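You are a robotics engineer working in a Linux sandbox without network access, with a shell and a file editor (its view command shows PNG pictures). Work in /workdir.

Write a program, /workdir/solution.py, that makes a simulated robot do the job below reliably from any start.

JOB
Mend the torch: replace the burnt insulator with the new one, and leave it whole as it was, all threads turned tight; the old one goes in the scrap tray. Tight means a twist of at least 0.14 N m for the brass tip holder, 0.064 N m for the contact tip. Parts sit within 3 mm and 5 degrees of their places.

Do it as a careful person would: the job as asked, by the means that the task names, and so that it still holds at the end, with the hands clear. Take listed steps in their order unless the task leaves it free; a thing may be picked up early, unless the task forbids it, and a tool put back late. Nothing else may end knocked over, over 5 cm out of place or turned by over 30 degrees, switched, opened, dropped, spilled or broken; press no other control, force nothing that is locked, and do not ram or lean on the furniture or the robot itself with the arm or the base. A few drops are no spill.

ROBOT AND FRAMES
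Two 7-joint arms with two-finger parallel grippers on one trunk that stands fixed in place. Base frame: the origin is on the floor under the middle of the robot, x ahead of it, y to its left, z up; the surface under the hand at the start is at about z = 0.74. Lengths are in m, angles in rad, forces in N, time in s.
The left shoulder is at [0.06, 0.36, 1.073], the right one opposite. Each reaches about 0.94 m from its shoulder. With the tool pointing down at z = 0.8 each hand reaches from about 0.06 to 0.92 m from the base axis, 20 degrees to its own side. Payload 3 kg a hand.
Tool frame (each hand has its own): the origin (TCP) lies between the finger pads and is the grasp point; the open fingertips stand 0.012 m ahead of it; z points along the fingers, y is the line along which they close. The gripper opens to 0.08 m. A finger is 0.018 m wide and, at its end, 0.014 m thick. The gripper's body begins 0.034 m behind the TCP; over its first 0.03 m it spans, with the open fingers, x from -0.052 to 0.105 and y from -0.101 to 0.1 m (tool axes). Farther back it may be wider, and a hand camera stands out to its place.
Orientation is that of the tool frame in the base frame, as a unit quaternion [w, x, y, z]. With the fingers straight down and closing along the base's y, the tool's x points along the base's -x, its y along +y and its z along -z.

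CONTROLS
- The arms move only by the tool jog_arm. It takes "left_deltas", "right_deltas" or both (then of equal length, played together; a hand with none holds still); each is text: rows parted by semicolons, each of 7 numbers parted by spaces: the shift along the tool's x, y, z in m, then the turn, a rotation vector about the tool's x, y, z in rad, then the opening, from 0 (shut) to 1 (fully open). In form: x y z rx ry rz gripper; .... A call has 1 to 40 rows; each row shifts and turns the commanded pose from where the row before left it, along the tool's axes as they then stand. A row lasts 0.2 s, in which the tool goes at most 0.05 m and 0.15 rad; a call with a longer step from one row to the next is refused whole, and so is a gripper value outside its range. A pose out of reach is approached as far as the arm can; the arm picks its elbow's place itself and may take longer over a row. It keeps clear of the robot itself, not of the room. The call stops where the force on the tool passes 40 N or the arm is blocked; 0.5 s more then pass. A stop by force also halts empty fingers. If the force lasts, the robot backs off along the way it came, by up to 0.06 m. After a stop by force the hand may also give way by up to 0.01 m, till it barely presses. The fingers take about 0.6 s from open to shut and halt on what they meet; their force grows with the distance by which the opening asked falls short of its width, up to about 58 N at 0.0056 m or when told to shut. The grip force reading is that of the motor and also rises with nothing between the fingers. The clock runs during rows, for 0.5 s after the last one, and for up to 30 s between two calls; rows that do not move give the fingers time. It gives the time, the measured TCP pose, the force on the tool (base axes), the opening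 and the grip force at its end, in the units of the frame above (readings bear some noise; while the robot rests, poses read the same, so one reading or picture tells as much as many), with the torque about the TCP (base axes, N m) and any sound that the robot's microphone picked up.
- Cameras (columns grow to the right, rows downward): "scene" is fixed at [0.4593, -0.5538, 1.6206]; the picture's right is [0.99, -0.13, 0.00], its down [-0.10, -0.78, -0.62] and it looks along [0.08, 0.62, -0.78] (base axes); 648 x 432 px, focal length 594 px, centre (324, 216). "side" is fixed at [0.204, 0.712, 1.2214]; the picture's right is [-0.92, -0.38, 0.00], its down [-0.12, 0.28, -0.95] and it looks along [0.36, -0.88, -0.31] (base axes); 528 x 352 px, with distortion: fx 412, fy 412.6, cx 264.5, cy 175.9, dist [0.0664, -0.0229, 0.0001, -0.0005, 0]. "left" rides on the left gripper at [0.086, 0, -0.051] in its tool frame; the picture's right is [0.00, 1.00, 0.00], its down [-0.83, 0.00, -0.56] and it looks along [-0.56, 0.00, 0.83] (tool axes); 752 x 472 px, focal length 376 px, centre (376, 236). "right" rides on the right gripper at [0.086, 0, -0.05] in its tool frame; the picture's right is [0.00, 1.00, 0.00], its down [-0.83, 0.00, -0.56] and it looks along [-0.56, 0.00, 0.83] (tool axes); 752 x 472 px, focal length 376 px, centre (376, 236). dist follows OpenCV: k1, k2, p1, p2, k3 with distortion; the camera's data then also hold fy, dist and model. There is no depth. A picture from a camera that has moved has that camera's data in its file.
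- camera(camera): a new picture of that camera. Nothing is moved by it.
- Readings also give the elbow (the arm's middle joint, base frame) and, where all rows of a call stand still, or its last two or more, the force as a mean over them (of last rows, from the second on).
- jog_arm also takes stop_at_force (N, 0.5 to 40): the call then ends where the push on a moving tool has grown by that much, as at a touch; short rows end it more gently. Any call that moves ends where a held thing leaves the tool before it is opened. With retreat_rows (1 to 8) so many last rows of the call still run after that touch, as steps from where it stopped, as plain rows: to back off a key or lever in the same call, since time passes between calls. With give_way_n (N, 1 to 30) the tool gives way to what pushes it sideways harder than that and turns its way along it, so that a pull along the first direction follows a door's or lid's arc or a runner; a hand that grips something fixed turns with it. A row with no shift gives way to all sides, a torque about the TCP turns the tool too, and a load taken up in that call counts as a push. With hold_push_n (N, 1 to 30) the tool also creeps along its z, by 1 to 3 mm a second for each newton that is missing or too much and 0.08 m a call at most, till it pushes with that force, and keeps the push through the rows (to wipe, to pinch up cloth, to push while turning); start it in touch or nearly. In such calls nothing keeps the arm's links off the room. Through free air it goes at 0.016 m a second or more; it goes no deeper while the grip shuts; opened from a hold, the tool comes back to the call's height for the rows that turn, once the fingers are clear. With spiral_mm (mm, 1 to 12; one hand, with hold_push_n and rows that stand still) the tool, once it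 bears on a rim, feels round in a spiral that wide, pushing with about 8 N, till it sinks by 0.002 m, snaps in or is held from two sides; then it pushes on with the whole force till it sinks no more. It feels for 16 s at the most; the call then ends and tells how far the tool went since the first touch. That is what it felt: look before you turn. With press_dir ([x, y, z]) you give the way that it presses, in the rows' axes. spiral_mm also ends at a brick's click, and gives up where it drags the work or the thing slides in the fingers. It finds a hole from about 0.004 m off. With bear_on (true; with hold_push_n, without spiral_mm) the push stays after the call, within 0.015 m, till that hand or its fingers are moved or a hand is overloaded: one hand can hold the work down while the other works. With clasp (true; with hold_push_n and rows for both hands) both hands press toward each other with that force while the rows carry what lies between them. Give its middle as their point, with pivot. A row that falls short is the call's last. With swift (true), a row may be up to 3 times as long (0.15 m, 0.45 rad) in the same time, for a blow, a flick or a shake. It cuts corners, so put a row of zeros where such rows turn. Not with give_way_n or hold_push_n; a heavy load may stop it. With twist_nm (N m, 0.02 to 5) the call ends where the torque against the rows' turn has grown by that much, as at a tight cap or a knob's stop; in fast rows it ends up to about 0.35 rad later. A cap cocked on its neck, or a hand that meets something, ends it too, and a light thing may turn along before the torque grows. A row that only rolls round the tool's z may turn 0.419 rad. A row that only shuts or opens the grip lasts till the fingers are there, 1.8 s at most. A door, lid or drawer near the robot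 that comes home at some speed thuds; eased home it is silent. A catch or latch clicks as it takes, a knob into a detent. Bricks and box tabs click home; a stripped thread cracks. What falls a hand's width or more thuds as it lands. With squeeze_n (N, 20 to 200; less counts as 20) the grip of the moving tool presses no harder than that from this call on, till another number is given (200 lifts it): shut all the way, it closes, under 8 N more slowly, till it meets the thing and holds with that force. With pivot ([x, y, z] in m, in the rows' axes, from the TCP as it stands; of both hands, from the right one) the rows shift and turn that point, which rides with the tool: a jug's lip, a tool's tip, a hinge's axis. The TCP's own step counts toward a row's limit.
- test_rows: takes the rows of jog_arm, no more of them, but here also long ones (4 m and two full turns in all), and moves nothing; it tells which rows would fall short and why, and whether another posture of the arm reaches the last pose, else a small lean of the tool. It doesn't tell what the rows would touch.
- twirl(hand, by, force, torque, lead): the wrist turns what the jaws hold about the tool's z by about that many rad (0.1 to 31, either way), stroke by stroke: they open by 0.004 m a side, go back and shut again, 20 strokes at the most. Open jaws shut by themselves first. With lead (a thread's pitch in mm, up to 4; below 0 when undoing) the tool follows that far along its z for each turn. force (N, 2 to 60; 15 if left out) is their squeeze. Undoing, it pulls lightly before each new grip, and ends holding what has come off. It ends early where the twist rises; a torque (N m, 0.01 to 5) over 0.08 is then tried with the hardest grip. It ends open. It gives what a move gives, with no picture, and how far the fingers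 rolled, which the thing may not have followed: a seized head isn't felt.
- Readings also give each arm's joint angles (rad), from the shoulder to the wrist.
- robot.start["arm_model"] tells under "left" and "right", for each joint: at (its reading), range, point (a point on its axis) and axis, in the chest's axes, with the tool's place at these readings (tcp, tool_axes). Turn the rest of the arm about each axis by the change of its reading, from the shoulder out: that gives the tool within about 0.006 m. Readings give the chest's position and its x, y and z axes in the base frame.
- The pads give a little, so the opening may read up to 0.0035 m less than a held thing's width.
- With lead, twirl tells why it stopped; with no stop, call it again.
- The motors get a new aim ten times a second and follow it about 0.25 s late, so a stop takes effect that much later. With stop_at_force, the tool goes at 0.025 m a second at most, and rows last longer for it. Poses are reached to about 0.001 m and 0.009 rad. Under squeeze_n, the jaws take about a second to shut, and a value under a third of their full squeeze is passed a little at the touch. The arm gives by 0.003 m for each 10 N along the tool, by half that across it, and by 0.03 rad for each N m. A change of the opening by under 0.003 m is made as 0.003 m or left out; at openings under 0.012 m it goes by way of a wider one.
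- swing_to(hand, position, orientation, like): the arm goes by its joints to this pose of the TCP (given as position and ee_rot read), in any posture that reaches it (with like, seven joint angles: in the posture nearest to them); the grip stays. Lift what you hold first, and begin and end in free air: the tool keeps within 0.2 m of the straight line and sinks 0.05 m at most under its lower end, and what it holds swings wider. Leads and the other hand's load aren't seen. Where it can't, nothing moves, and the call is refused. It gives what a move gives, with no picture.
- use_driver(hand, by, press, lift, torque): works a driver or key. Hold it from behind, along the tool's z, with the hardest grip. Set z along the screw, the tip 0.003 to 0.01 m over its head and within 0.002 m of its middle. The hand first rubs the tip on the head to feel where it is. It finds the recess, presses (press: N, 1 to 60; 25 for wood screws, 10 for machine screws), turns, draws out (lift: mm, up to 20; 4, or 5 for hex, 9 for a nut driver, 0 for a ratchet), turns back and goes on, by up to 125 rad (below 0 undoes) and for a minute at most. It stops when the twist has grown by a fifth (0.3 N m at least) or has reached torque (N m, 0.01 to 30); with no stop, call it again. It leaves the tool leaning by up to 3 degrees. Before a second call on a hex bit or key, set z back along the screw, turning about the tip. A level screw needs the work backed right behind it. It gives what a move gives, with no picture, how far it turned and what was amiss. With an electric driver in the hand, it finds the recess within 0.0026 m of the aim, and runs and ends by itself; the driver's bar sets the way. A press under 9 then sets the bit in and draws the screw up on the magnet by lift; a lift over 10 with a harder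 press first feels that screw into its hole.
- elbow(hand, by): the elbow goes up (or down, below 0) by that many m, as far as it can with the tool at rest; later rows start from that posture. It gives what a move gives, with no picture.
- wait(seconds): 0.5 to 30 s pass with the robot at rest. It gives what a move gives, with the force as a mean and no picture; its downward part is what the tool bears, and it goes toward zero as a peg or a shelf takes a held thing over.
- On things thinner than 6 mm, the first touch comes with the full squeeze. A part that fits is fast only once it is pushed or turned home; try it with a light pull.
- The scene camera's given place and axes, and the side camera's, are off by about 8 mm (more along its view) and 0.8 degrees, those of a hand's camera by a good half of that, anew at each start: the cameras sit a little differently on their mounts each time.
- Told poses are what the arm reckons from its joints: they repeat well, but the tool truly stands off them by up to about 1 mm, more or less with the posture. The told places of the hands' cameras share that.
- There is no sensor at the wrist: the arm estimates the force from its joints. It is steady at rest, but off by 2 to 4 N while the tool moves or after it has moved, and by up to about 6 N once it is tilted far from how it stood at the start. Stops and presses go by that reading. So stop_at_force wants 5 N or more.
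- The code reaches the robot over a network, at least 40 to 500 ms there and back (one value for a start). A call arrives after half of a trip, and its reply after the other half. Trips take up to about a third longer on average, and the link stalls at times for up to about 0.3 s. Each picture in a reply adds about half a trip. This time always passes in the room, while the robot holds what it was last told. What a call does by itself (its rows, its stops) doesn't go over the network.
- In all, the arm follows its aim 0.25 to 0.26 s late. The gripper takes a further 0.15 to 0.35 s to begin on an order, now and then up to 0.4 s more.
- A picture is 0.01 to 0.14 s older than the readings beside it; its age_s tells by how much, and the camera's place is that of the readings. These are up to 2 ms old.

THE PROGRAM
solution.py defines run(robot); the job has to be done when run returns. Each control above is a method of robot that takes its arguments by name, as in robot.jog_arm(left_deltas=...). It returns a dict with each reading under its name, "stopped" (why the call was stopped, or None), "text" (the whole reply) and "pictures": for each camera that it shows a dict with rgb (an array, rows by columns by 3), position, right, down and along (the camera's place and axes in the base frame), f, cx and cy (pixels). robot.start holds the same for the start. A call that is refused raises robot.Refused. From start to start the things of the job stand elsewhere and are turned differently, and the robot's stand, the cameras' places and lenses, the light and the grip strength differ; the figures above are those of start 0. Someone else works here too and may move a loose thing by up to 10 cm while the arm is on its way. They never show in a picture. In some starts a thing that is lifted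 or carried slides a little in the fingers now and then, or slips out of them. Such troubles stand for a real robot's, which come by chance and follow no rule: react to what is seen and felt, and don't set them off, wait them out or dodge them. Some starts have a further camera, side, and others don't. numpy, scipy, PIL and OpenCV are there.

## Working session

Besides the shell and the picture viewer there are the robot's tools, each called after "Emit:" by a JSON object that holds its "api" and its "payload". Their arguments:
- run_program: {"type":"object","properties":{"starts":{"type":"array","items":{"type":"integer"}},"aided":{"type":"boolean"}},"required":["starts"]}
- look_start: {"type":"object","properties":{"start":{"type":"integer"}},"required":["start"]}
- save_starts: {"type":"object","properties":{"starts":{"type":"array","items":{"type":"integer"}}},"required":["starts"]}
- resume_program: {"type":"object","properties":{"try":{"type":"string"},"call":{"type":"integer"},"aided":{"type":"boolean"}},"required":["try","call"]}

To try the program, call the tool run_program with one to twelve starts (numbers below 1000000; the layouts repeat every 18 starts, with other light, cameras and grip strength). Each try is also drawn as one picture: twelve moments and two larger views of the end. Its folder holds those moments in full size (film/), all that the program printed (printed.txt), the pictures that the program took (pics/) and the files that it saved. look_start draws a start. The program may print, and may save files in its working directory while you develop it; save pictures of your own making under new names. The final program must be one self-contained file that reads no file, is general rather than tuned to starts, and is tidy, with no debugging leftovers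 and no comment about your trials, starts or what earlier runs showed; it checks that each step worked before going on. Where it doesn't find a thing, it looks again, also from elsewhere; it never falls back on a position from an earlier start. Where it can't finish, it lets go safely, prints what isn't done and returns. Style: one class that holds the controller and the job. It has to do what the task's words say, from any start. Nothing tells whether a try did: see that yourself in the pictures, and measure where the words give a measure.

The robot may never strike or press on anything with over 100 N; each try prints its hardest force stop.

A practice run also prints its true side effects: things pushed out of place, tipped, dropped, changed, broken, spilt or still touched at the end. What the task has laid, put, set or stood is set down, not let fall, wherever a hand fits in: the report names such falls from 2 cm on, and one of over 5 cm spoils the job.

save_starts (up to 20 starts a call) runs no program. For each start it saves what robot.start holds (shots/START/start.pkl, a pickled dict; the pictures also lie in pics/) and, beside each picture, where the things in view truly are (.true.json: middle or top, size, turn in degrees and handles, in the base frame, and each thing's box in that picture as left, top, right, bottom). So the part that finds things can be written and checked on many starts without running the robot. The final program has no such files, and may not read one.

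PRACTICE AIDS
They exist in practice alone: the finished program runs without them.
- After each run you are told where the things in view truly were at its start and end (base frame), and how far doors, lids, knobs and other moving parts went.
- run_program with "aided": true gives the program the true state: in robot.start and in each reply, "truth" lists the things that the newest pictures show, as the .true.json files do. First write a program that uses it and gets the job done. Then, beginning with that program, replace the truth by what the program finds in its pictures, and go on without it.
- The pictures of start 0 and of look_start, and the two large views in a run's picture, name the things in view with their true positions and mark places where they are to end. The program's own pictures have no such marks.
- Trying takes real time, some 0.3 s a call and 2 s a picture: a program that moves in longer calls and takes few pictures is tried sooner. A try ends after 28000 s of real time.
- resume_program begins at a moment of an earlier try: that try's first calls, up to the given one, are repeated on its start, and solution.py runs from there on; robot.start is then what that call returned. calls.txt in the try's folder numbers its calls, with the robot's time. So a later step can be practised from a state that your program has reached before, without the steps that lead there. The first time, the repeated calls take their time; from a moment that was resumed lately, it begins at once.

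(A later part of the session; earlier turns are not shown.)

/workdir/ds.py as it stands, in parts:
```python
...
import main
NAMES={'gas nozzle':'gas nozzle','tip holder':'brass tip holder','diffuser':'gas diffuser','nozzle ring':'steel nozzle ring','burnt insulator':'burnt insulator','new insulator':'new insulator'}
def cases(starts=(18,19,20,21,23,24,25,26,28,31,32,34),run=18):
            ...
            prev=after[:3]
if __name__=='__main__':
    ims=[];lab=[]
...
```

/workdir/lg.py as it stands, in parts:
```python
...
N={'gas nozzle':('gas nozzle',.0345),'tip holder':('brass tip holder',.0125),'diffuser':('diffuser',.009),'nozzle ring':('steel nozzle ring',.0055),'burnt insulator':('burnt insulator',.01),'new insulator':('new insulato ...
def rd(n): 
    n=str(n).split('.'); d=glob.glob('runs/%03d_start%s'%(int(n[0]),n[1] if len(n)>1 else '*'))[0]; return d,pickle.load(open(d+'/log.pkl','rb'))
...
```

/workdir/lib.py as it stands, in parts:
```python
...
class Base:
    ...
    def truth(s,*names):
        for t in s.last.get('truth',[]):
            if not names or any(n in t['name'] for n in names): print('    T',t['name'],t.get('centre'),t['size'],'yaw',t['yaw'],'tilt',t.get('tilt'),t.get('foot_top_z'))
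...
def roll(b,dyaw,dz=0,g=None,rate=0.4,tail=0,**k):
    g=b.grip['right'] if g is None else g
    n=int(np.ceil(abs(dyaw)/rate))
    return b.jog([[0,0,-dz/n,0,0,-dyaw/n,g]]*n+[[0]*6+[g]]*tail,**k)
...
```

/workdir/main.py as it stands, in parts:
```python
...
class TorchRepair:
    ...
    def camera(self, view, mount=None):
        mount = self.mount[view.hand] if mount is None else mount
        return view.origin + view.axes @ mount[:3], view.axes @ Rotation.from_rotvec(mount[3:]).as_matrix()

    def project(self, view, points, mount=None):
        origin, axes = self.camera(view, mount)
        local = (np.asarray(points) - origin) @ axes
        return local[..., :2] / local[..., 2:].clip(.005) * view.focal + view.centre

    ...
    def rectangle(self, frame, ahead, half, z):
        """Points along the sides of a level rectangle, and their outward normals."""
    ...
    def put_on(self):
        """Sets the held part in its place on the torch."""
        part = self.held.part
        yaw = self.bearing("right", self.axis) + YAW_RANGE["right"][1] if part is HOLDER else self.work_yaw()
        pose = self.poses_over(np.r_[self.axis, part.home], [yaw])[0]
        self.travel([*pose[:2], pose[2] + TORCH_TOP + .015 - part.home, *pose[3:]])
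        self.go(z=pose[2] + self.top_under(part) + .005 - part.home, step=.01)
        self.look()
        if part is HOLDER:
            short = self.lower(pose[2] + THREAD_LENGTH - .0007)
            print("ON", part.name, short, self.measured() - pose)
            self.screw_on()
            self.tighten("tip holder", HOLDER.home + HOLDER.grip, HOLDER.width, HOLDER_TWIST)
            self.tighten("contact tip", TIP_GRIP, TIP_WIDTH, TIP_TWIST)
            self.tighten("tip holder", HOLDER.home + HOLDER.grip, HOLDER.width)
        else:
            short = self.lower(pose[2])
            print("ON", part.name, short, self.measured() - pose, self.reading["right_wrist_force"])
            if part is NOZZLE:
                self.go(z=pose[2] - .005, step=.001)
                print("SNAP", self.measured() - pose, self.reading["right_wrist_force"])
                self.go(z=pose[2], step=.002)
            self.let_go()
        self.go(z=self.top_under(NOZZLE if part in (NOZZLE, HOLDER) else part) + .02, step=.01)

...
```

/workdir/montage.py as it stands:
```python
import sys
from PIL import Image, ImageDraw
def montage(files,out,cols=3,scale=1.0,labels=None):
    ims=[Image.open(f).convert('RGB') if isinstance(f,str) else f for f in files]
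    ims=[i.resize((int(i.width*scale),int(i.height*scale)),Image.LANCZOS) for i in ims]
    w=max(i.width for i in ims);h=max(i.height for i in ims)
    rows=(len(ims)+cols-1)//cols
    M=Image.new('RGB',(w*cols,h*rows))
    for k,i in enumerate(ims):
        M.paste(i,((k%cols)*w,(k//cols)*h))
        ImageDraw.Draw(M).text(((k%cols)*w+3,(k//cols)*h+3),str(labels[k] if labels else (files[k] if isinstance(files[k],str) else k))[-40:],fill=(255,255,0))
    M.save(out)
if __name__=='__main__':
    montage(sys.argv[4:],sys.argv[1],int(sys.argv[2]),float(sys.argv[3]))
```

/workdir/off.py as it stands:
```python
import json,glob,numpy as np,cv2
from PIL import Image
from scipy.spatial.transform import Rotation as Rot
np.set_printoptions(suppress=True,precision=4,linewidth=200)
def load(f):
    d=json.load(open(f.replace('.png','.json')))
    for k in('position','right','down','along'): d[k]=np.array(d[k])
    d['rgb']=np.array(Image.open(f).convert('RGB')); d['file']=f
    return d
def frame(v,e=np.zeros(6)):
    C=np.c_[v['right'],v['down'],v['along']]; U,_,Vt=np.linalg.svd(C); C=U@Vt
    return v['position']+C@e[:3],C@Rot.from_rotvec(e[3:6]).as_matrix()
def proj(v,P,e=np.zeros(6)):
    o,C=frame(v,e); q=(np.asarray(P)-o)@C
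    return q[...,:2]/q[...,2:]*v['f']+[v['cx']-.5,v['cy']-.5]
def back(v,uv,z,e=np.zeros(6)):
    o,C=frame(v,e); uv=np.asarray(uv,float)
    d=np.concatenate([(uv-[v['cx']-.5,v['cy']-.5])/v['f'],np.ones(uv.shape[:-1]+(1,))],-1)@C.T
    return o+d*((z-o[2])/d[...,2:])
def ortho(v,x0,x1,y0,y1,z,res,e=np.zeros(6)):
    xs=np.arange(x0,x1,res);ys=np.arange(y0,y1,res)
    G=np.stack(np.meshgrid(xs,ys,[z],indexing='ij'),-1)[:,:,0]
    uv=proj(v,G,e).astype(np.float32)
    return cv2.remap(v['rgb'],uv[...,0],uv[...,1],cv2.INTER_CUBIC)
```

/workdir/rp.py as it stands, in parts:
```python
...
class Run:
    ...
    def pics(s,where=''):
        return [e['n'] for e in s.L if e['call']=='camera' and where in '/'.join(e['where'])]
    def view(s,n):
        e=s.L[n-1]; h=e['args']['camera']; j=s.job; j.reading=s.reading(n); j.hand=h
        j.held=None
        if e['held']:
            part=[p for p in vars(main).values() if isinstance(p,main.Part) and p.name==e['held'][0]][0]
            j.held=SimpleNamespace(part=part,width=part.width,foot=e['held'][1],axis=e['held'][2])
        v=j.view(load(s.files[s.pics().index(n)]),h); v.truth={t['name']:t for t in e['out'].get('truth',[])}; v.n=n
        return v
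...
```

View /workdir/tmp/a.png

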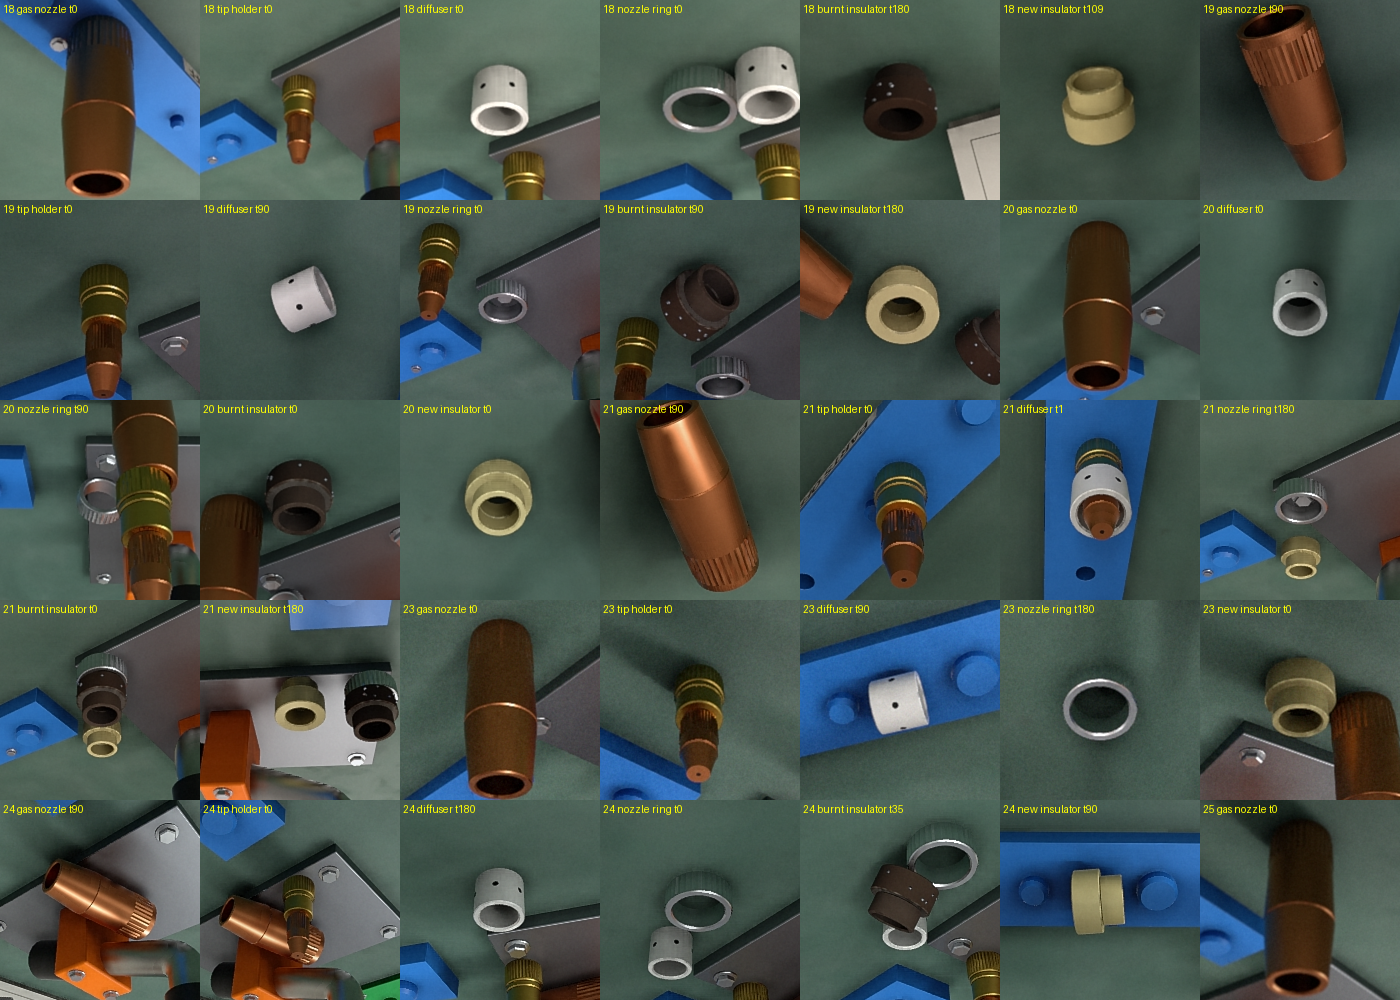

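View /workdir/tmp/b.png

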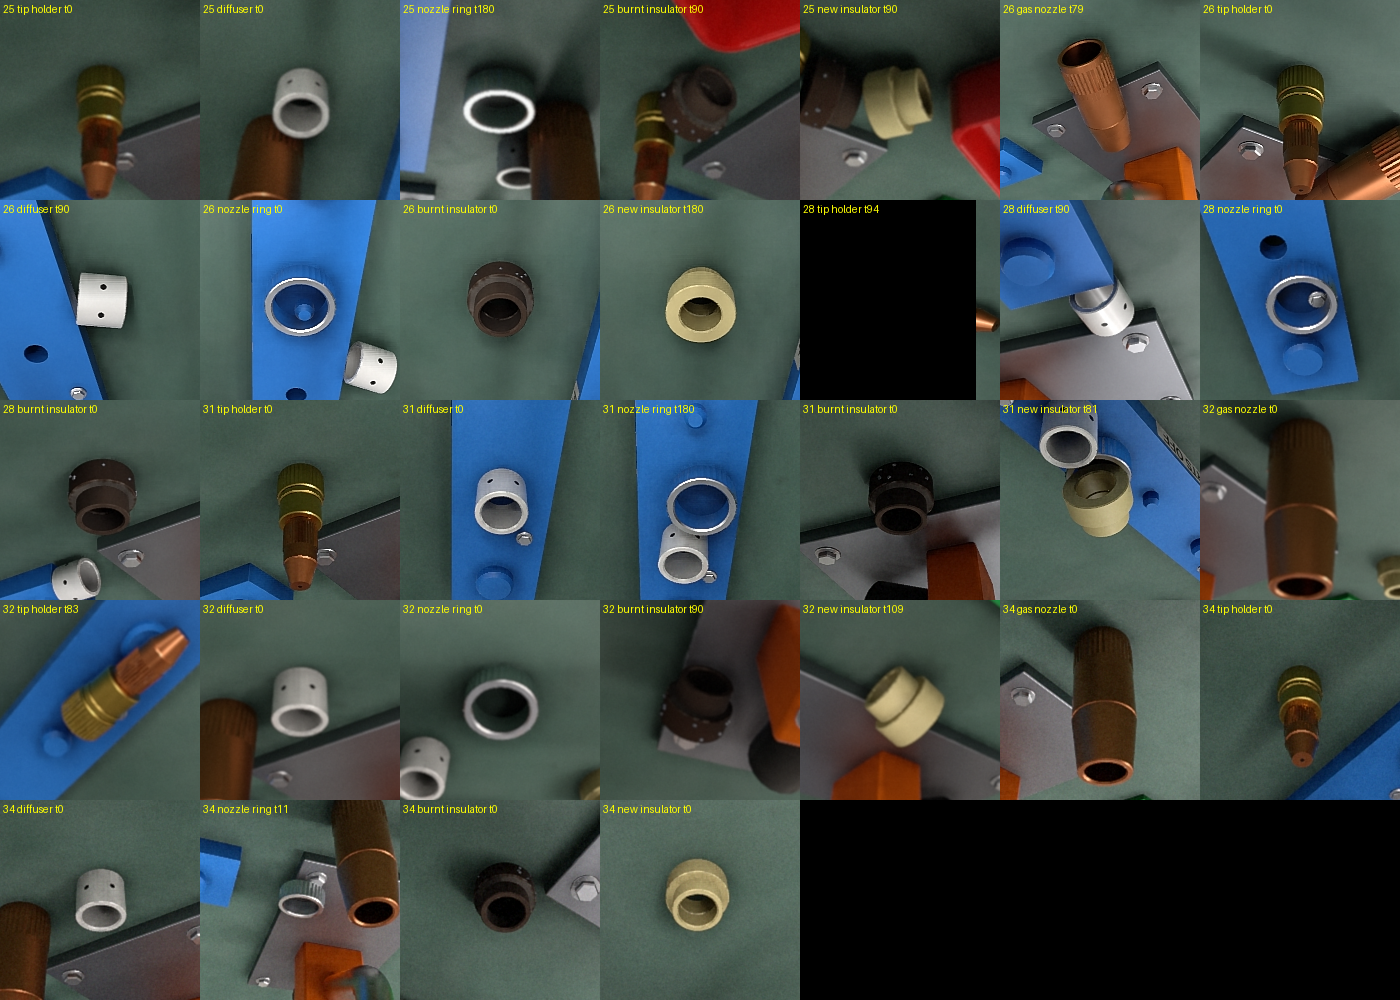

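```bash
cd /workdir && cat > slides.py <<'E'
import lg,glob,sys,numpy as np
from scipy.spatial.transform import Rotation as Rot
np.set_printoptions(suppress=True,precision=1)
for run in sys.argv[1:]:
  for d in sorted(glob.glob('runs/%03d_start*'%int(run))):
    s=d.split('start')[1]; _,L=lg.rd(run+'.'+s); last=None
    for e in L:
        o=e['out']
        if not e['held']: last=None; continue
        h='left' if 'left_deltas' in e['args'] or e['args'].get('hand')=='left' else 'right'
        if 'time' not in o or o[h+'_finger_gap']<.004 or o[h+'_grip_force']<10: continue
        p=np.array(o[h+'_position']);R=Rot.from_quat(np.roll(o[h+'_ee_rot'],-1)).as_matrix()
        for t in o.get('truth',[]):
            if 'centre' in t and lg.N[e['held'][0]][0] in t['name']:
                dd=(np.array(t['centre'])-p)@R*1000
                if last and (np.abs(dd-last[0]).max()>1.8 or abs(t['tilt']-last[1])>1): print(run,s,e['n'],e['held'][0],'/'.join(e['where'][-5:-2]),'slide',dd-last[0],'tilt',last[1],'->',t['tilt'],'gap %.1f'%(o[h+'_finger_gap']*1000))
                last=dd,t['tilt']
E
python3 slides.py 15 16 17 18; python3 - <<'E'
from rp import *
r=Run('18.34'); ns=r.pics('survey'); print(ns)
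ims=[]
for n in [ns[0]]+ns[-3:]:
    v=r.view(n); P=r.job.rectangle(r.job.rack,0,main.RACK_HALF,main.RACK_TOP)[0]
    im=v.rgb.astype(np.uint8).copy()
    for u in r.job.project(v,P): cv2.circle(im,tuple(int(x) for x in u.round()),1,(255,0,255),-1)
    ims.append(Image.fromarray(im))
montage(ims,'tmp/a.png',2,.8)
E
```

```text
17 13 127 burnt insulator scrap/look/travel slide [ 0.4  0.3 -0.1] tilt 0 -> 9 gap 25.4
17 14 153 new insulator run/put_on/travel slide [-0.1  0.1  2.7] tilt 0 -> 0 gap 25.6
17 15 174 nozzle ring run/run/put_on slide [-0.2 -0.5  2.2] tilt 0 -> 0 gap 26.4
17 16 127 burnt insulator scrap/look/travel slide [0.3 0.7 3.9] tilt 0 -> 0 gap 25.5
17 2 136 burnt insulator scrap/look/travel slide [ 0.3  0.4 -0.2] tilt 0 -> 9 gap 25.8
17 3 128 burnt insulator scrap/look/travel slide [0.5 0.4 0.3] tilt 1 -> 9 gap 25.7
17 6 126 burnt insulator scrap/look/travel slide [0.7 0.1 0.3] tilt 0 -> 9 gap 25.7
17 8 136 burnt insulator run/run/scrap slide [ 0.  -1.1  2.5] tilt 0 -> 1 gap 25.6
18 20 91 tip holder run/_exp/travel slide [-0.2  0.2 -2. ] tilt 0 -> 1 gap 17.3
[5, 7, 9, 11, 13, 16, 18, 20]
```

View /workdir/tmp/a.png

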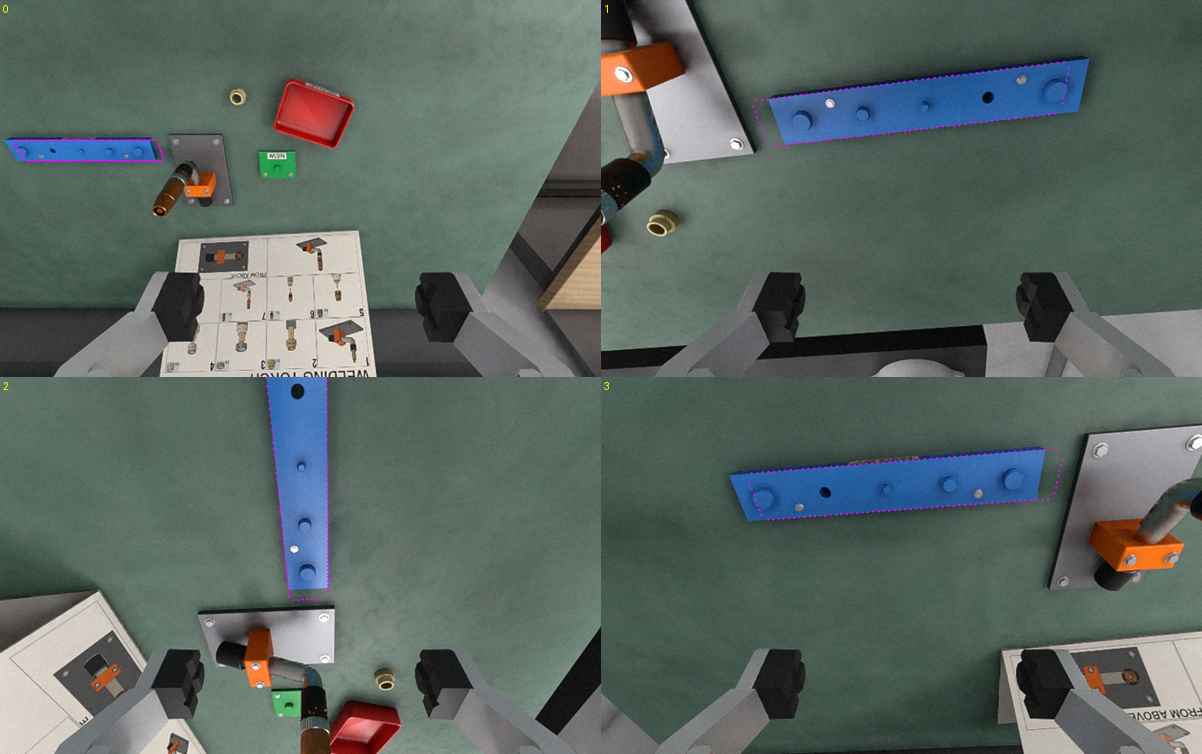

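```bash
cd /workdir && cp main.py old/main_v1.py && cat > sm.py <<'E'
"""shape matcher prototype"""
from ds import *
import time
from functools import lru_cache
from scipy.spatial.transform import Rotation
from collections import namedtuple
Shape=namedtuple('Shape','rims bores')
INS=Shape(((0,.0135),(.011,.0135),(.011,.0104),(.020,.0104)),(.0079,.0079))
SH={'gas nozzle':Shape(((0,.0135),(.046,.0135),(.069,.0098)),(.0113,.00785)),
    'tip holder':Shape(((0,.0095),(.017,.0095),(.017,.008),(.025,.008),(.025,.006),(.040,.006),(.051,.0035)),(.005,0)),
    'diffuser':Shape(((0,.0105),(.018,.0105)),(.0076,.0076)),
    'nozzle ring':Shape(((0,.014),(.011,.014)),(.011,.011)),
    'burnt insulator':INS,'new insulator':INS}

@lru_cache
def sketch(part):
    """Points on the edges of a part about its middle, x toward the eye and z along its axis, and the edges' directions there;
    then, for each slant of the line of sight, how much edge each point shows."""
    heights,radii=np.array(part.rims).T
    length=heights[-1]
    points,ways=[],[]
    for height,radius in (*part.rims,*zip((0,length),part.bores)):
        count=int(radius*2*np.pi/.003)
        for angle in np.arange(count)*2*np.pi/max(count,1):
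            points.append([radius*np.cos(angle),radius*np.sin(angle),height]); ways.append([-.003*np.sin(angle),.003*np.cos(angle),0])
    for height in np.arange(.001,length,.002):
        radius,slope=np.interp(height,heights,radii),np.diff(np.interp([height-1e-5,height+1e-5],heights,radii))[0]/2e-5
        if abs(slope)<1:
          for side in (-1,1):
            points.append([0,side*radius,height]); ways.append([0,side*slope*.002,.002])
    points,ways=np.array(points),np.array(ways)
    slants=np.radians(np.arange(0,181,5))
    sights=np.column_stack([np.sin(slants),0*slants,np.cos(slants)])
    rays=points[:,None]+sights[:,None,None]*np.geomspace(.001,.06,20)[:,None]
    inside=np.hypot(rays[...,0],rays[...,1])<np.interp(rays[...,2],heights,radii,left=0,right=0)-.0002
    weights=~inside.any(-1)*np.linalg.norm(np.cross(ways,sights[:,None]),axis=-1)
    return points-[0,0,length/2],ways,weights

def edge_map(view,eps=.02):
    logs=cv2.GaussianBlur(np.log(view.rgb+10),(0,0),.8)
    dx,dy=(cv2.Sobel(logs,cv2.CV_32F,*o,scale=1/8) for o in((1,0),(0,1)))
    strength=cv2.dilate((dx*dx+dy*dy).mean(-1),np.ones((3,3)))+eps**2
    return np.dstack([(dy*dy-dx*dx).mean(-1),-2*(dx*dy).mean(-1)])/strength[...,None]*view.clear[...,None]

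def drawing(j,view,part,middles,axes):
    points,ways,weights=sketch(part)
    sights=j.camera(view)[0]-middles
    sights/=np.linalg.norm(sights,axis=1,keepdims=True)
    aside=np.cross(axes,sights+1e-6); aside/=np.linalg.norm(aside,axis=1,keepdims=True)
    frames=np.stack([np.cross(aside,axes),aside,axes],axis=1)
    world=middles[:,None]+points@frames
    pixels=j.project(view,world)
    dx,dy=np.moveaxis(j.project(view,world+ways@frames/10)-pixels,-1,0)
    w=weights[np.rint(np.degrees(np.arccos((sights*axes).sum(1).clip(-1,1)))/5).astype(int)]
    w=w/w.sum(1,keepdims=True)
    return pixels,np.dstack([dx*dx-dy*dy,2*dx*dy])*(w/(dx*dx+dy*dy+1e-12))[...,None]

def likeness(j,views,maps,part,middles,axes):
    total=0
    for view,m in zip(views,maps):
        pixels,strokes=drawing(j,view,part,middles,axes)
        total=total+(cv2.remap(m,pixels.astype(np.float32),None,cv2.INTER_LINEAR)*strokes).sum((1,2))
    return total/len(views)

def sphere(n):
    z=1-2*(np.arange(n)+.5)/n; a=np.arange(n)*2.39996
    return np.column_stack([np.sqrt(1-z*z)*np.cos(a),np.sqrt(1-z*z)*np.sin(a),z])

def guesses(j,views,part,near,reach=.024,N=400,K=8):
    axes=np.vstack([[0,0,1],[0,0,-1],sphere(N)])
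    grid=np.mgrid[-reach:reach+1e-6:.0015,-reach:reach+1e-6:.0015,-.018:.0181:.0015].reshape(3,-1).T+near
    scores=np.zeros((len(axes),len(grid)),np.float32)
    for view in views:
        coarse=cv2.GaussianBlur(view.edges,(0,0),1.5)[::2,::2]
        centre=j.project(view,near)
        pixels,strokes=drawing(j,view,part,np.tile(near,(len(axes),1)),axes)
        offsets=np.rint((pixels-centre)/2).astype(int); h=np.abs(offsets).max()
        at=np.rint(j.project(view,grid)/2).astype(int); low=at.min(0); size=at.max(0)-low+1+2*h
        win=cv2.warpAffine(coarse,np.float32([[1,0,h-low[0]],[0,1,h-low[1]]]),tuple(int(x) for x in size))
        for row,o,s in zip(scores,offsets+h,strokes):
            stamp=np.zeros((2*h+1,2*h+1,2),np.float32); np.add.at(stamp,(o[:,1],o[:,0]),s)
            row+=cv2.matchTemplate(win,stamp,cv2.TM_CCORR)[at[:,1]-low[1],at[:,0]-low[0]]
    heights,radii=np.array(part.rims).T
    lowest=((heights-heights[-1]/2)*axes[:,2:]-radii*np.hypot(axes[:,:1],axes[:,1:2])).min(1)
    scores[lowest[:,None]+grid[:,2]<main.TABLE-.003]=-1
    best=scores.argmax(1); top=scores.max(1); out=[]
    for k in np.argsort(-top):
        if all(axes[k]@a<.94 or np.linalg.norm(grid[best[k]]-m)>.004 for m,a in out): out.append((grid[best[k]],axes[k]))
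        if len(out)==K: break
    return out

def refine(j,views,part,middle,axis,spread=(.0015,.0015,.0015,.08),rng=np.random.default_rng(0)):
    spread=np.array(spread,float)
    for blur in (1.5,.7,0):
        maps=[cv2.GaussianBlur(v.edges,(0,0),blur) if blur else v.edges for v in views]
        for _ in range(5):
            middles=middle+rng.normal(size=(100,3))*spread[:3]
            axes=axis+rng.normal(size=(100,3))*spread[3]; axes/=np.linalg.norm(axes,axis=1,keepdims=True)
            best=np.argsort(-likeness(j,views,maps,part,middles,axes))[:8]
            middle,axis=middles[best].mean(0),axes[best].mean(0); axis/=np.linalg.norm(axis)
            spread*=.83
    return likeness(j,views,maps,part,middle[None],axis[None])[0],middle,axis

def true_middle(c):
    m=np.array(c.truth['centre'])
    if c.part.name=='tip holder' and 'contact tip' in c.all:
        a=np.array(c.all['contact tip']['centre'])-m; m=m+a/np.linalg.norm(a)*.013
    return m
def overlay(j,v,part,m,a,half=75,S=2):
    px,st=drawing(j,v,part,m[None],a[None]); im=cv2.resize(v.rgb.astype(np.uint8),None,fx=S,fy=S,interpolation=cv2.INTER_CUBIC)
    for u,s in zip((px[0]+.5)*S-.5,st[0]):
        if np.abs(s).sum()>0: cv2.circle(im,tuple(int(x) for x in u.round()),1,(255,0,255),-1)
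    u=(j.project(v,m)*S).astype(int)
    return Image.fromarray(im).crop((u[0]-half*S,u[1]-half*S,u[0]+half*S,u[1]+half*S))
if __name__=='__main__':
    rng=np.random.default_rng(1); res=[]
    for c in cases():
        if not c.close or not c.truth or c.truth['centre'][2]<.7: continue
        j=c.run.job; views=[c.run.view(n) for n in c.close[:2]]; part=SH[c.part.name]
        c.all.update(views[0].truth); c.truth=c.all[NAMES[c.part.name]]
        for v in views: v.edges=edge_map(v)
        tm=true_middle(c); t=time.time()
        g=guesses(j,views,part,tm+rng.uniform(-.01,.01,3)); t1=time.time()
        fits=[refine(j,views,part,*x) for x in g]; k=int(np.argmax([f[0] for f in fits])); s,m,a=fits[k]
        other=max([f[0] for f in fits if f[2]@a<.9 and (len(part.rims)>2 or f[2]@a>-.9) or np.linalg.norm(f[1]-m)>.004],default=0)
        print(c.start,c.part.name[:8].ljust(8),'k',k,'s %.2f other %.2f'%(s,other),'err',((m-tm)*1000).round(1),'tilt %.0f/%d'%(np.degrees(np.arccos(a[2])),c.truth['tilt']),'%.1f %.1f'%(t1-t,time.time()-t1),'BAD' if np.linalg.norm(m-tm)>.003 else '',flush=True)
        res.append((c.start,c.part.name,c.close,m,a,s,tm))
    pickle.dump(res,open('tmp/sm.pkl','wb'))
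E
python3 sm.py
```

```text
18 gas nozz k 0 s 0.59 other 0.30 err [ 0.1 -0.7  1. ] tilt 0/0 3.3 0.8 
18 tip hold k 0 s 0.44 other 0.33 err [-0.5 -0.5  1.4] tilt 0/0 1.8 0.6 
18 diffuser k 0 s 0.69 other 0.48 err [-0.  -0.2  0.4] tilt 1/0 1.9 0.5 
18 nozzle r k 4 s 0.54 other 0.53 err [ 0.  30.2 19.6] tilt 34/0 2.3 0.5 BAD
18 burnt in k 4 s 0.54 other 0.30 err [ 0.1  0.2 -0.6] tilt 180/180 2.3 0.5 
18 new insu k 0 s 0.44 other 0.33 err [-1.2 -2.1 -0.5] tilt 112/109 2.1 0.6 
19 gas nozz k 0 s 0.57 other 0.36 err [ 0.4  0.5 -0.3] tilt 89/90 3.4 0.8 
19 tip hold k 0 s 0.38 other 0.23 err [ 0.2  1.1 -0.7] tilt 2/0 3.2 0.6 
19 diffuser k 1 s 0.57 other 0.38 err [1.5 1.2 1.2] tilt 90/90 1.8 0.4 
19 nozzle r k 1 s 0.58 other 0.38 err [0.3 1.7 0.8] tilt 179/0 1.3 0.4 
19 burnt in k 0 s 0.45 other 0.32 err [0.  1.2 0.8] tilt 90/90 2.2 0.6 
19 new insu k 0 s 0.69 other 0.32 err [0.5 0.9 0.3] tilt 180/180 2.2 0.5 
20 gas nozz k 1 s 0.61 other 0.29 err [-0.8 -0.2  0.7] tilt 0/0 3.0 0.6 
20 diffuser k 2 s 0.77 other 0.28 err [-0.2 -0.4  0.1] tilt 1/0 2.1 0.4 
20 nozzle r k 2 s 0.36 other 0.28 err [-0.4 -0.  -0.5] tilt 88/90 1.3 0.5 
20 burnt in k 0 s 0.57 other 0.39 err [-0.8  0.2  0.2] tilt 1/0 2.1 0.6 
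20 new insu k 0 s 0.67 other 0.38 err [-0.8 -0.2  0.3] tilt 0/0 2.3 0.6 
21 gas nozz k 1 s 0.56 other 0.38 err [-0.   0.1 -0. ] tilt 89/90 3.9 0.9 
21 tip hold k 0 s 0.41 other 0.28 err [-0.1  0.2  1. ] tilt 0/0 4.2 0.7 
21 diffuser k 1 s 0.65 other 0.35 err [-0.1  0.1 -0.2] tilt 2/1 2.1 0.4 
21 nozzle r k 1 s 0.58 other 0.38 err [ 0.5 -0.1  0.1] tilt 179/180 1.3 0.4 
21 burnt in k 1 s 0.56 other 0.31 err [0.5 0.2 0.1] tilt 1/0 1.5 0.6 
21 new insu k 0 s 0.61 other 0.25 err [0.6 0.3 0.6] tilt 179/180 1.5 0.6 
23 gas nozz k 2 s 0.59 other 0.28 err [ 0.6 -0.7  0.7] tilt 0/0 3.2 0.8 
23 tip hold k 3 s 0.42 other 0.22 err [-0.1 -0.8  1.1] tilt 0/0 2.9 0.7 
23 diffuser k 0 s 0.57 other 0.41 err [ 0.5 -0.5  0.7] tilt 90/90 1.9 0.5 
23 nozzle r k 5 s 0.55 other 0.00 err [-0.1 -0.8  0.5] tilt 179/180 2.0 0.4 
23 new insu k 7 s 0.55 other 0.31 err [-0.5 -0.  -0.1] tilt 1/0 2.0 0.5 
24 gas nozz k 2 s 0.45 other 0.29 err [-0.7 -0.9  0.8] tilt 90/90 1.8 0.7 
24 tip hold k 0 s 0.37 other 0.25 err [ 0.4 -1.3  1.1] tilt 0/0 1.5 0.5 
24 diffuser k 6 s 0.64 other 0.37 err [-0.2 -0.3  0. ] tilt 0/180 1.8 0.4 
24 nozzle r k 1 s 0.56 other 0.27 err [ 0.2 -0.9  0.3] tilt 179/0 2.0 0.5 
24 burnt in k 0 s 0.47 other 0.31 err [ 0.1 -0.5 -0.1] tilt 36/35 2.0 0.6 
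24 new insu k 0 s 0.62 other 0.38 err [ 0.3 -0.3 -0.2] tilt 90/90 2.2 0.6 
25 gas nozz k 0 s 0.60 other 0.33 err [0.3 0.1 0.8] tilt 0/0 3.5 0.8 
25 tip hold k 2 s 0.41 other 0.22 err [ 0.2 -0.3  0. ] tilt 1/0 2.9 0.6 
25 diffuser k 1 s 0.73 other 0.36 err [ 0.3 -0.3  0.8] tilt 179/0 1.5 0.4 
25 nozzle r k 1 s 0.57 other 0.30 err [0.5 0.1 1.1] tilt 179/180 2.0 0.5 
25 burnt in k 0 s 0.39 other 0.32 err [ 0.3 -0.2 -0.1] tilt 89/90 1.4 0.5 
25 new insu k 0 s 0.49 other 0.35 err [-0.1  0.2 -0.1] tilt 90/90 1.9 0.6 
26 gas nozz k 2 s 0.55 other 0.34 err [ 0.6 -0.3 -0. ] tilt 79/79 2.1 0.8 
26 tip hold k 4 s 0.41 other 0.23 err [-0.4 -0.   1.6] tilt 0/0 2.3 0.6 
26 diffuser k 2 s 0.58 other 0.37 err [-0.   0.3  0.7] tilt 91/90 1.9 0.4 
26 nozzle r k 0 s 0.64 other 0.41 err [-0.2 -0.   0.1] tilt 179/0 2.0 0.5 
26 burnt in k 1 s 0.53 other 0.28 err [-0.2 -0.4  0.3] tilt 1/0 2.3 0.7 
26 new insu k 2 s 0.69 other 0.30 err [ 0.5 -0.2 -0.1] tilt 179/180 2.1 0.6 
28 tip hold k 5 s 0.15 other 0.15 err [22.3 18.8  5.9] tilt 132/94 125.6 0.8 BAD
28 diffuser k 4 s 0.41 other 0.34 err [-0.3  0.9  0.8] tilt 90/90 2.4 0.4 
28 nozzle r k 0 s 0.58 other 0.00 err [0.6 1.2 0.1] tilt 178/0 2.0 0.6 
28 burnt in k 3 s 0.53 other 0.32 err [-0.1  1.2 -0. ] tilt 0/0 2.0 0.6 
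31 tip hold k 6 s 0.34 other 0.20 err [-0.7  0.8 -1. ] tilt 0/0 2.7 0.7 
31 diffuser k 1 s 0.70 other 0.40 err [0.6 0.1 0.2] tilt 179/0 1.8 0.4 
31 nozzle r k 0 s 0.57 other 0.00 err [ 0.2  0.2 -0.1] tilt 179/180 1.8 0.5 
31 burnt in k 1 s 0.57 other 0.29 err [-0.2  0.1  0.3] tilt 0/0 2.4 0.6 
31 new insu k 2 s 0.52 other 0.27 err [0.  0.1 0.8] tilt 82/81 2.0 0.6 
32 gas nozz k 0 s 0.57 other 0.33 err [-0.1  0.1  1.6] tilt 0/0 3.6 0.8 
32 tip hold k 0 s 0.42 other 0.34 err [ 0.2 -0.3  1.8] tilt 80/83 3.2 0.6 
32 diffuser k 0 s 0.77 other 0.00 err [ 0.3 -0.4  0.3] tilt 1/0 2.5 0.4 
32 nozzle r k 0 s 0.63 other 0.00 err [0.4 0.  0.8] tilt 179/0 2.0 0.6 
32 burnt in k 0 s 0.42 other 0.34 err [-0.1  0.1 -0.3] tilt 90/90 2.3 0.7 
32 new insu k 0 s 0.59 other 0.27 err [ 0.2 -0.5  1. ] tilt 109/109 2.4 0.7 
34 gas nozz k 0 s 0.62 other 0.31 err [-1.2  0.8  0.8] tilt 0/0 2.7 0.8 
34 tip hold k 1 s 0.43 other 0.24 err [-1.3  1.   1.4] tilt 0/0 3.2 0.9 
34 diffuser k 0 s 0.70 other 0.40 err [-0.8  0.6  0.9] tilt 2/0 1.8 0.5 
34 nozzle r k 1 s 0.53 other 0.34 err [-1.1  0.6 -0.2] tilt 10/11 1.2 0.5 
34 burnt in k 5 s 0.52 other 0.30 err [-1.3  2.   0. ] tilt 1/0 2.3 0.7 
34 new insu k 0 s 0.63 other 0.49 err [-2.2  0.7  0.2] tilt 0/0 2.3 0.6 
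```

```bash
cd /workdir && cat > t3.py <<'E'
from sm import *
res=pickle.load(open('tmp/sm.pkl','rb')); runs={}
ims=[]
for s,name,close,m,a,sc,tm in res:
    if (s,name) in ((32,'tip holder'),(31,'tip holder'),(19,'gas nozzle'),(21,'gas nozzle'),(26,'nozzle ring'),(24,'new insulator'),(26,'diffuser'),(26,'new insulator')):
        r=runs.setdefault(s,Run('18.%d'%s)); v=r.view(close[1 if name=='tip holder' else 0])
        ims.append(overlay(r.job,v,SH[name],m,a,half=100 if 'gas' in name else 66,S=2 if 'gas' in name else 3))
montage(ims,'tmp/a.png',4,.9)
E
python3 t3.py
```

```text
(no output)
```

View /workdir/tmp/a.png

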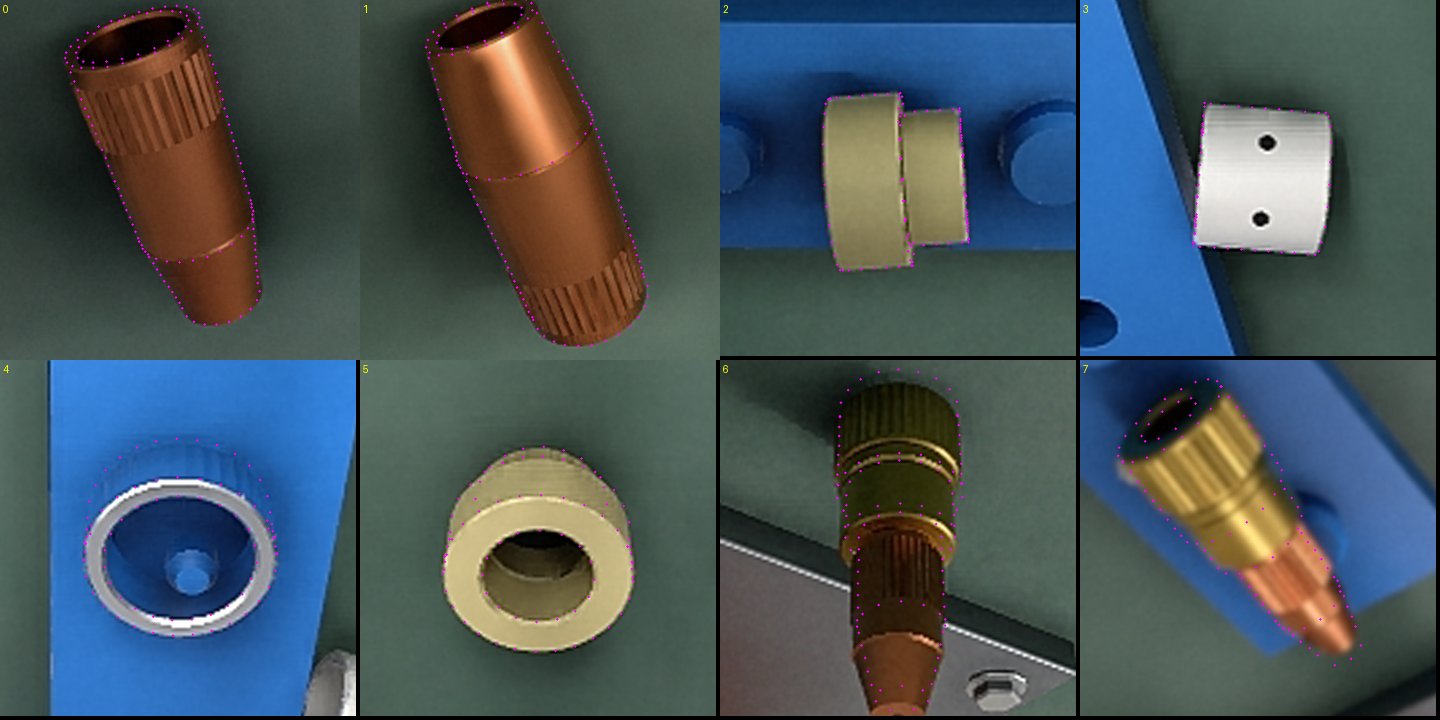

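```bash
cd /workdir && cat > t4.py <<'E'
from sm import *
res=pickle.load(open('tmp/sm.pkl','rb'))
data={}
for s,name,close,m,a,sc,tm in res:
    if np.linalg.norm(m-tm)>.003 or name=='burnt insulator': continue
    r=Run('18.%d'%s); vs=[r.view(n) for n in close[:3]]
    for v in vs: v.edges=edge_map(v)
    if abs(a[2])>.995: a=np.array([0,0,np.sign(a[2])]); m=np.r_[m[:2],tm[2]]
    data.setdefault(name,[]).append([r.job,vs,m,a])
def mk(name,p):
    p=[x/1000 for x in p]
    if name=='tip holder': return Shape(((0,p[0]),(p[1],p[0]),(p[1],p[2]),(p[3],p[2]),(p[3],p[4]),(p[5],p[4]),(p[6],p[7])),(p[8],0))
    if name=='gas nozzle': return Shape(((0,p[0]),(p[1],p[0]),(p[2],p[3])),(p[4],p[5]))
    if name=='new insulator': return Shape(((0,p[0]),(p[1],p[0]),(p[1],p[2]),(p[3],p[2])),(p[4],p[5]))
    return Shape(((0,p[0]),(p[1],p[0])),(p[2],p[2]))
P={'tip holder':[9.5,12,8.7,25,6,40,51,2.8,5],'gas nozzle':[13.5,46,69,9.8,11.3,7.85],'new insulator':[13.5,11,10.4,20,7.9,7.9],'diffuser':[10.5,18,7.6],'nozzle ring':[14,11,11]}
for name,p in P.items():
    D=data[name]
    def f(p): 
        sh=mk(name,p); return np.mean([likeness(j,vs,[v.edges for v in vs],sh,m[None],a[None])[0] for j,vs,m,a in D])
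    for it in range(3):
        for d in D:
            up=abs(d[3][2])==1
            _,d[2],d[3]=refine(d[0],d[1],mk(name,p),d[2],d[3],(.0006,.0006,0 if up else .0006,0 if up else .02))
        for i in range(len(p)):
            c=[p[:i]+[p[i]+x]+p[i+1:] for x in (0,-.1,.1,-.25,.25,-.5,.5,-1,1,-2,2)]
            p=max(c,key=f)
        print(name,np.round(p,2),'%.3f'%f(p),flush=True)
    if name=='tip holder':
        montage([overlay(j,vs[1],mk(name,p),m,a,66,3) for j,vs,m,a in D[:8]],'tmp/a.png',4,.9)
E
python3 t4.py
```

```text
tip holder [ 9.6  12.25  8.45 25.1   6.1  42.   50.9   3.3   4.9 ] 0.417
tip holder [ 9.6  12.35  8.35 25.1   6.2  43.   51.    3.3   4.8 ] 0.447
tip holder [ 9.6  12.35  8.35 25.1   6.2  43.25 51.    3.3   6.8 ] 0.454
gas nozzle [13.4  46.   69.   10.3  12.3   7.75] 0.558
gas nozzle [13.3  46.1  69.1  10.3  12.55  7.65] 0.575
gas nozzle [13.3  46.2  69.1  10.3  12.55  7.65] 0.578
new insulator [13.5 10.9 10.3 20.   7.9  7.8] 0.578
new insulator [13.5 10.9 10.3 20.   7.9  7.7] 0.579
new insulator [13.5 10.9 10.3 20.   7.9  7.7] 0.579
diffuser [10.4  17.75  7.85] 0.621
diffuser [10.4  17.75  7.85] 0.626
diffuser [10.4  17.75  7.85] 0.626
nozzle ring [13.75 11.   10.75] 0.565
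nozzle ring [13.75 11.   10.75] 0.570
nozzle ring [13.75 11.   10.75] 0.570
```

View /workdir/tmp/a.png

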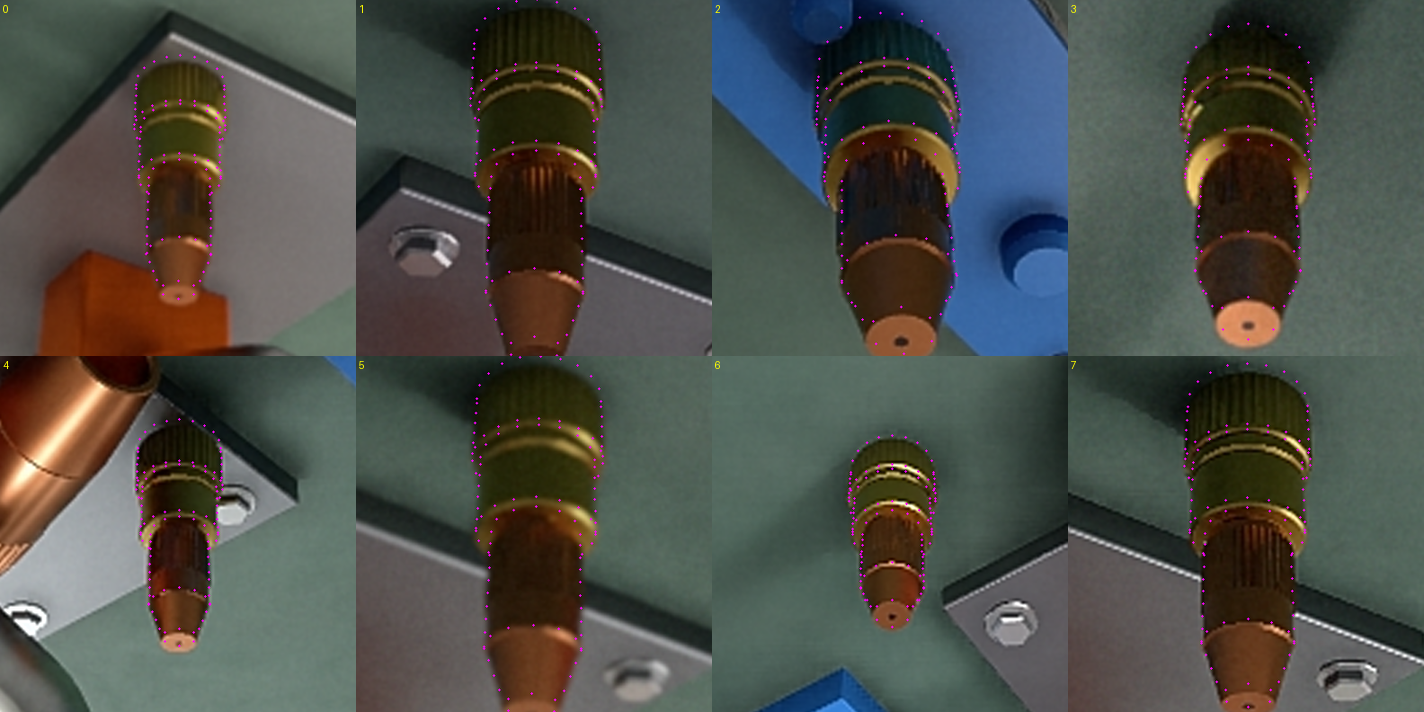

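```bash
cd /workdir && python3 - <<'E'
import lg,numpy as np
for run in ('16.4','17.5'):
  d,L=lg.rd(run); z=None
  for e in L:
    o=e['out']
    if 'time' not in o: continue
    if 'stop_at_force' in e['args']:
        rows=np.array([[float(x) for x in r.split()] for r in e['args']['right_deltas'].split(';')])
        if abs(rows[:,2].sum())>1e-5: print(run,e['n'],e['where'][-4],'rows',len(rows),'asked %.1f went %.1f'%(rows[:,2].sum()*1000,(z-o['right_position'][2])*1000),'F %.1f->%.1f'%(f,o['right_wrist_force'][2]),'dt %.1f'%(o['time']-t),(o['stopped'] or '')[12:200])
    z=o['right_position'][2]; f=o['right_wrist_force'][2]; t=o['time']
E
```

```text
16.4 28 take rows 10 asked 48.0 went 48.8 F 0.7->0.8 dt 2.7 
16.4 37 set_down rows 10 asked 14.5 went 13.2 F 0.6->1.2 dt 3.0 
16.4 48 unscrew rows 10 asked 47.5 went 48.2 F 1.9->0.8 dt 2.7 
16.4 74 set_down rows 10 asked 14.5 went 13.8 F 0.1->-0.8 dt 3.0 
16.4 85 take rows 6 asked 26.5 went 26.8 F 0.1->1.5 dt 1.8 
16.4 97 set_down rows 10 asked 14.5 went 13.6 F 0.1->0.8 dt 3.0 
16.4 108 take rows 8 asked 37.7 went 37.9 F 1.6->0.5 dt 2.3 
16.4 120 set_down rows 10 asked 14.5 went 14.3 F 1.2->0.3 dt 3.0 
16.4 131 take rows 10 asked 47.5 went 48.2 F 0.6->1.4 dt 2.8 
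16.4 146 scrap rows 7 asked 10.0 went 9.9 F 2.8->1.8 dt 2.1 
17.5 24 take rows 10 asked 48.0 went 48.3 F -1.7->0.1 dt 2.6 
17.5 34 set_down rows 10 asked 14.5 went 14.0 F -1.7->0.1 dt 2.7 
17.5 35 set_down rows 1 asked 1.0 went 1.7 F 0.1->0.9 dt 0.8 
17.5 44 unscrew rows 10 asked 47.5 went 48.7 F 0.2->0.9 dt 2.6 
17.5 71 set_down rows 10 asked 14.5 went 13.3 F -0.4->2.9 dt 2.7 
17.5 72 set_down rows 2 asked 1.9 went 0.0 F 2.9->7.3 dt 1.0 
17.5 73 set_down rows 2 asked 1.9 went 0.0 F 7.3->0.4 dt 1.4 ow 2 (right hand): the force on the tool changed by as much as was asked; the commanded pose now lies on the row's line, as far along as the tool got
17.5 83 take rows 6 asked 26.5 went 27.3 F 1.0->1.4 dt 1.7 
17.5 93 set_down rows 10 asked 14.5 went 13.9 F 0.1->0.9 dt 2.7 
17.5 94 set_down rows 1 asked 0.8 went 0.4 F 0.9->0.9 dt 0.8 
17.5 103 take rows 8 asked 37.7 went 37.4 F -0.5->-1.1 dt 2.2 
17.5 104 take rows 1 asked 0.8 went 1.2 F -1.1->-0.4 dt 0.7 
17.5 114 set_down rows 10 asked 14.5 went 13.7 F -0.7->-0.8 dt 2.7 
17.5 123 take rows 10 asked 47.5 went 47.3 F 1.4->2.0 dt 2.6 
17.5 135 scrap rows 7 asked 10.0 went 9.3 F 1.6->1.3 dt 2.0 
17.5 149 take rows 14 asked 70.0 went 69.9 F -0.8->2.2 dt 3.5 
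17.5 150 take rows 1 asked 1.0 went 1.1 F 2.2->2.3 dt 0.8 
17.5 160 put_on rows 35 asked 51.5 went 51.5 F 0.7->2.8 dt 7.7 
17.5 168 take rows 4 asked 19.2 went 19.5 F 0.4->2.1 dt 1.4 
17.5 178 put_on rows 27 asked 40.5 went 39.8 F 0.8->0.0 dt 6.1 
17.5 186 take rows 5 asked 24.0 went 23.7 F -1.0->0.2 dt 1.6 
17.5 196 put_on rows 21 asked 31.5 went 31.6 F 1.1->2.3 dt 5.3 ow 21 (right hand): the force on the tool changed by as much as was asked; the commanded pose now lies on the row's line, as far along as the tool got
17.5 204 take rows 11 asked 53.5 went 54.3 F 0.3->0.5 dt 2.8 
17.5 214 put_on rows 7 asked 9.7 went 8.9 F 0.2->2.4 dt 2.2 ow 7 (right hand): the force on the tool changed by as much as was asked; the commanded pose now lies on the row's line, as far along as the tool got
17.5 263 take rows 11 asked 54.0 went 53.5 F 0.4->0.6 dt 2.9 
17.5 273 put_on rows 40 asked 59.2 went 57.2 F -1.5->2.4 dt 9.0 ow 40 (right hand): the force on the tool changed by as much as was asked; the commanded pose now lies on the row's line, as far along as the tool got
17.5 274 put_on rows 11 asked 16.2 went 7.7 F 2.4->0.2 dt 2.4 ow 9 (right hand): the force on the tool changed by as much as was asked; the commanded pose now lies on the row's line, as far along as the tool got
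17.5 275 put_on rows 6 asked 8.5 went 0.1 F 0.2->0.4 dt 1.3 ow 4 (right hand): the force on the tool changed by as much as was asked; the commanded pose now lies on the row's line, as far along as the tool got
```

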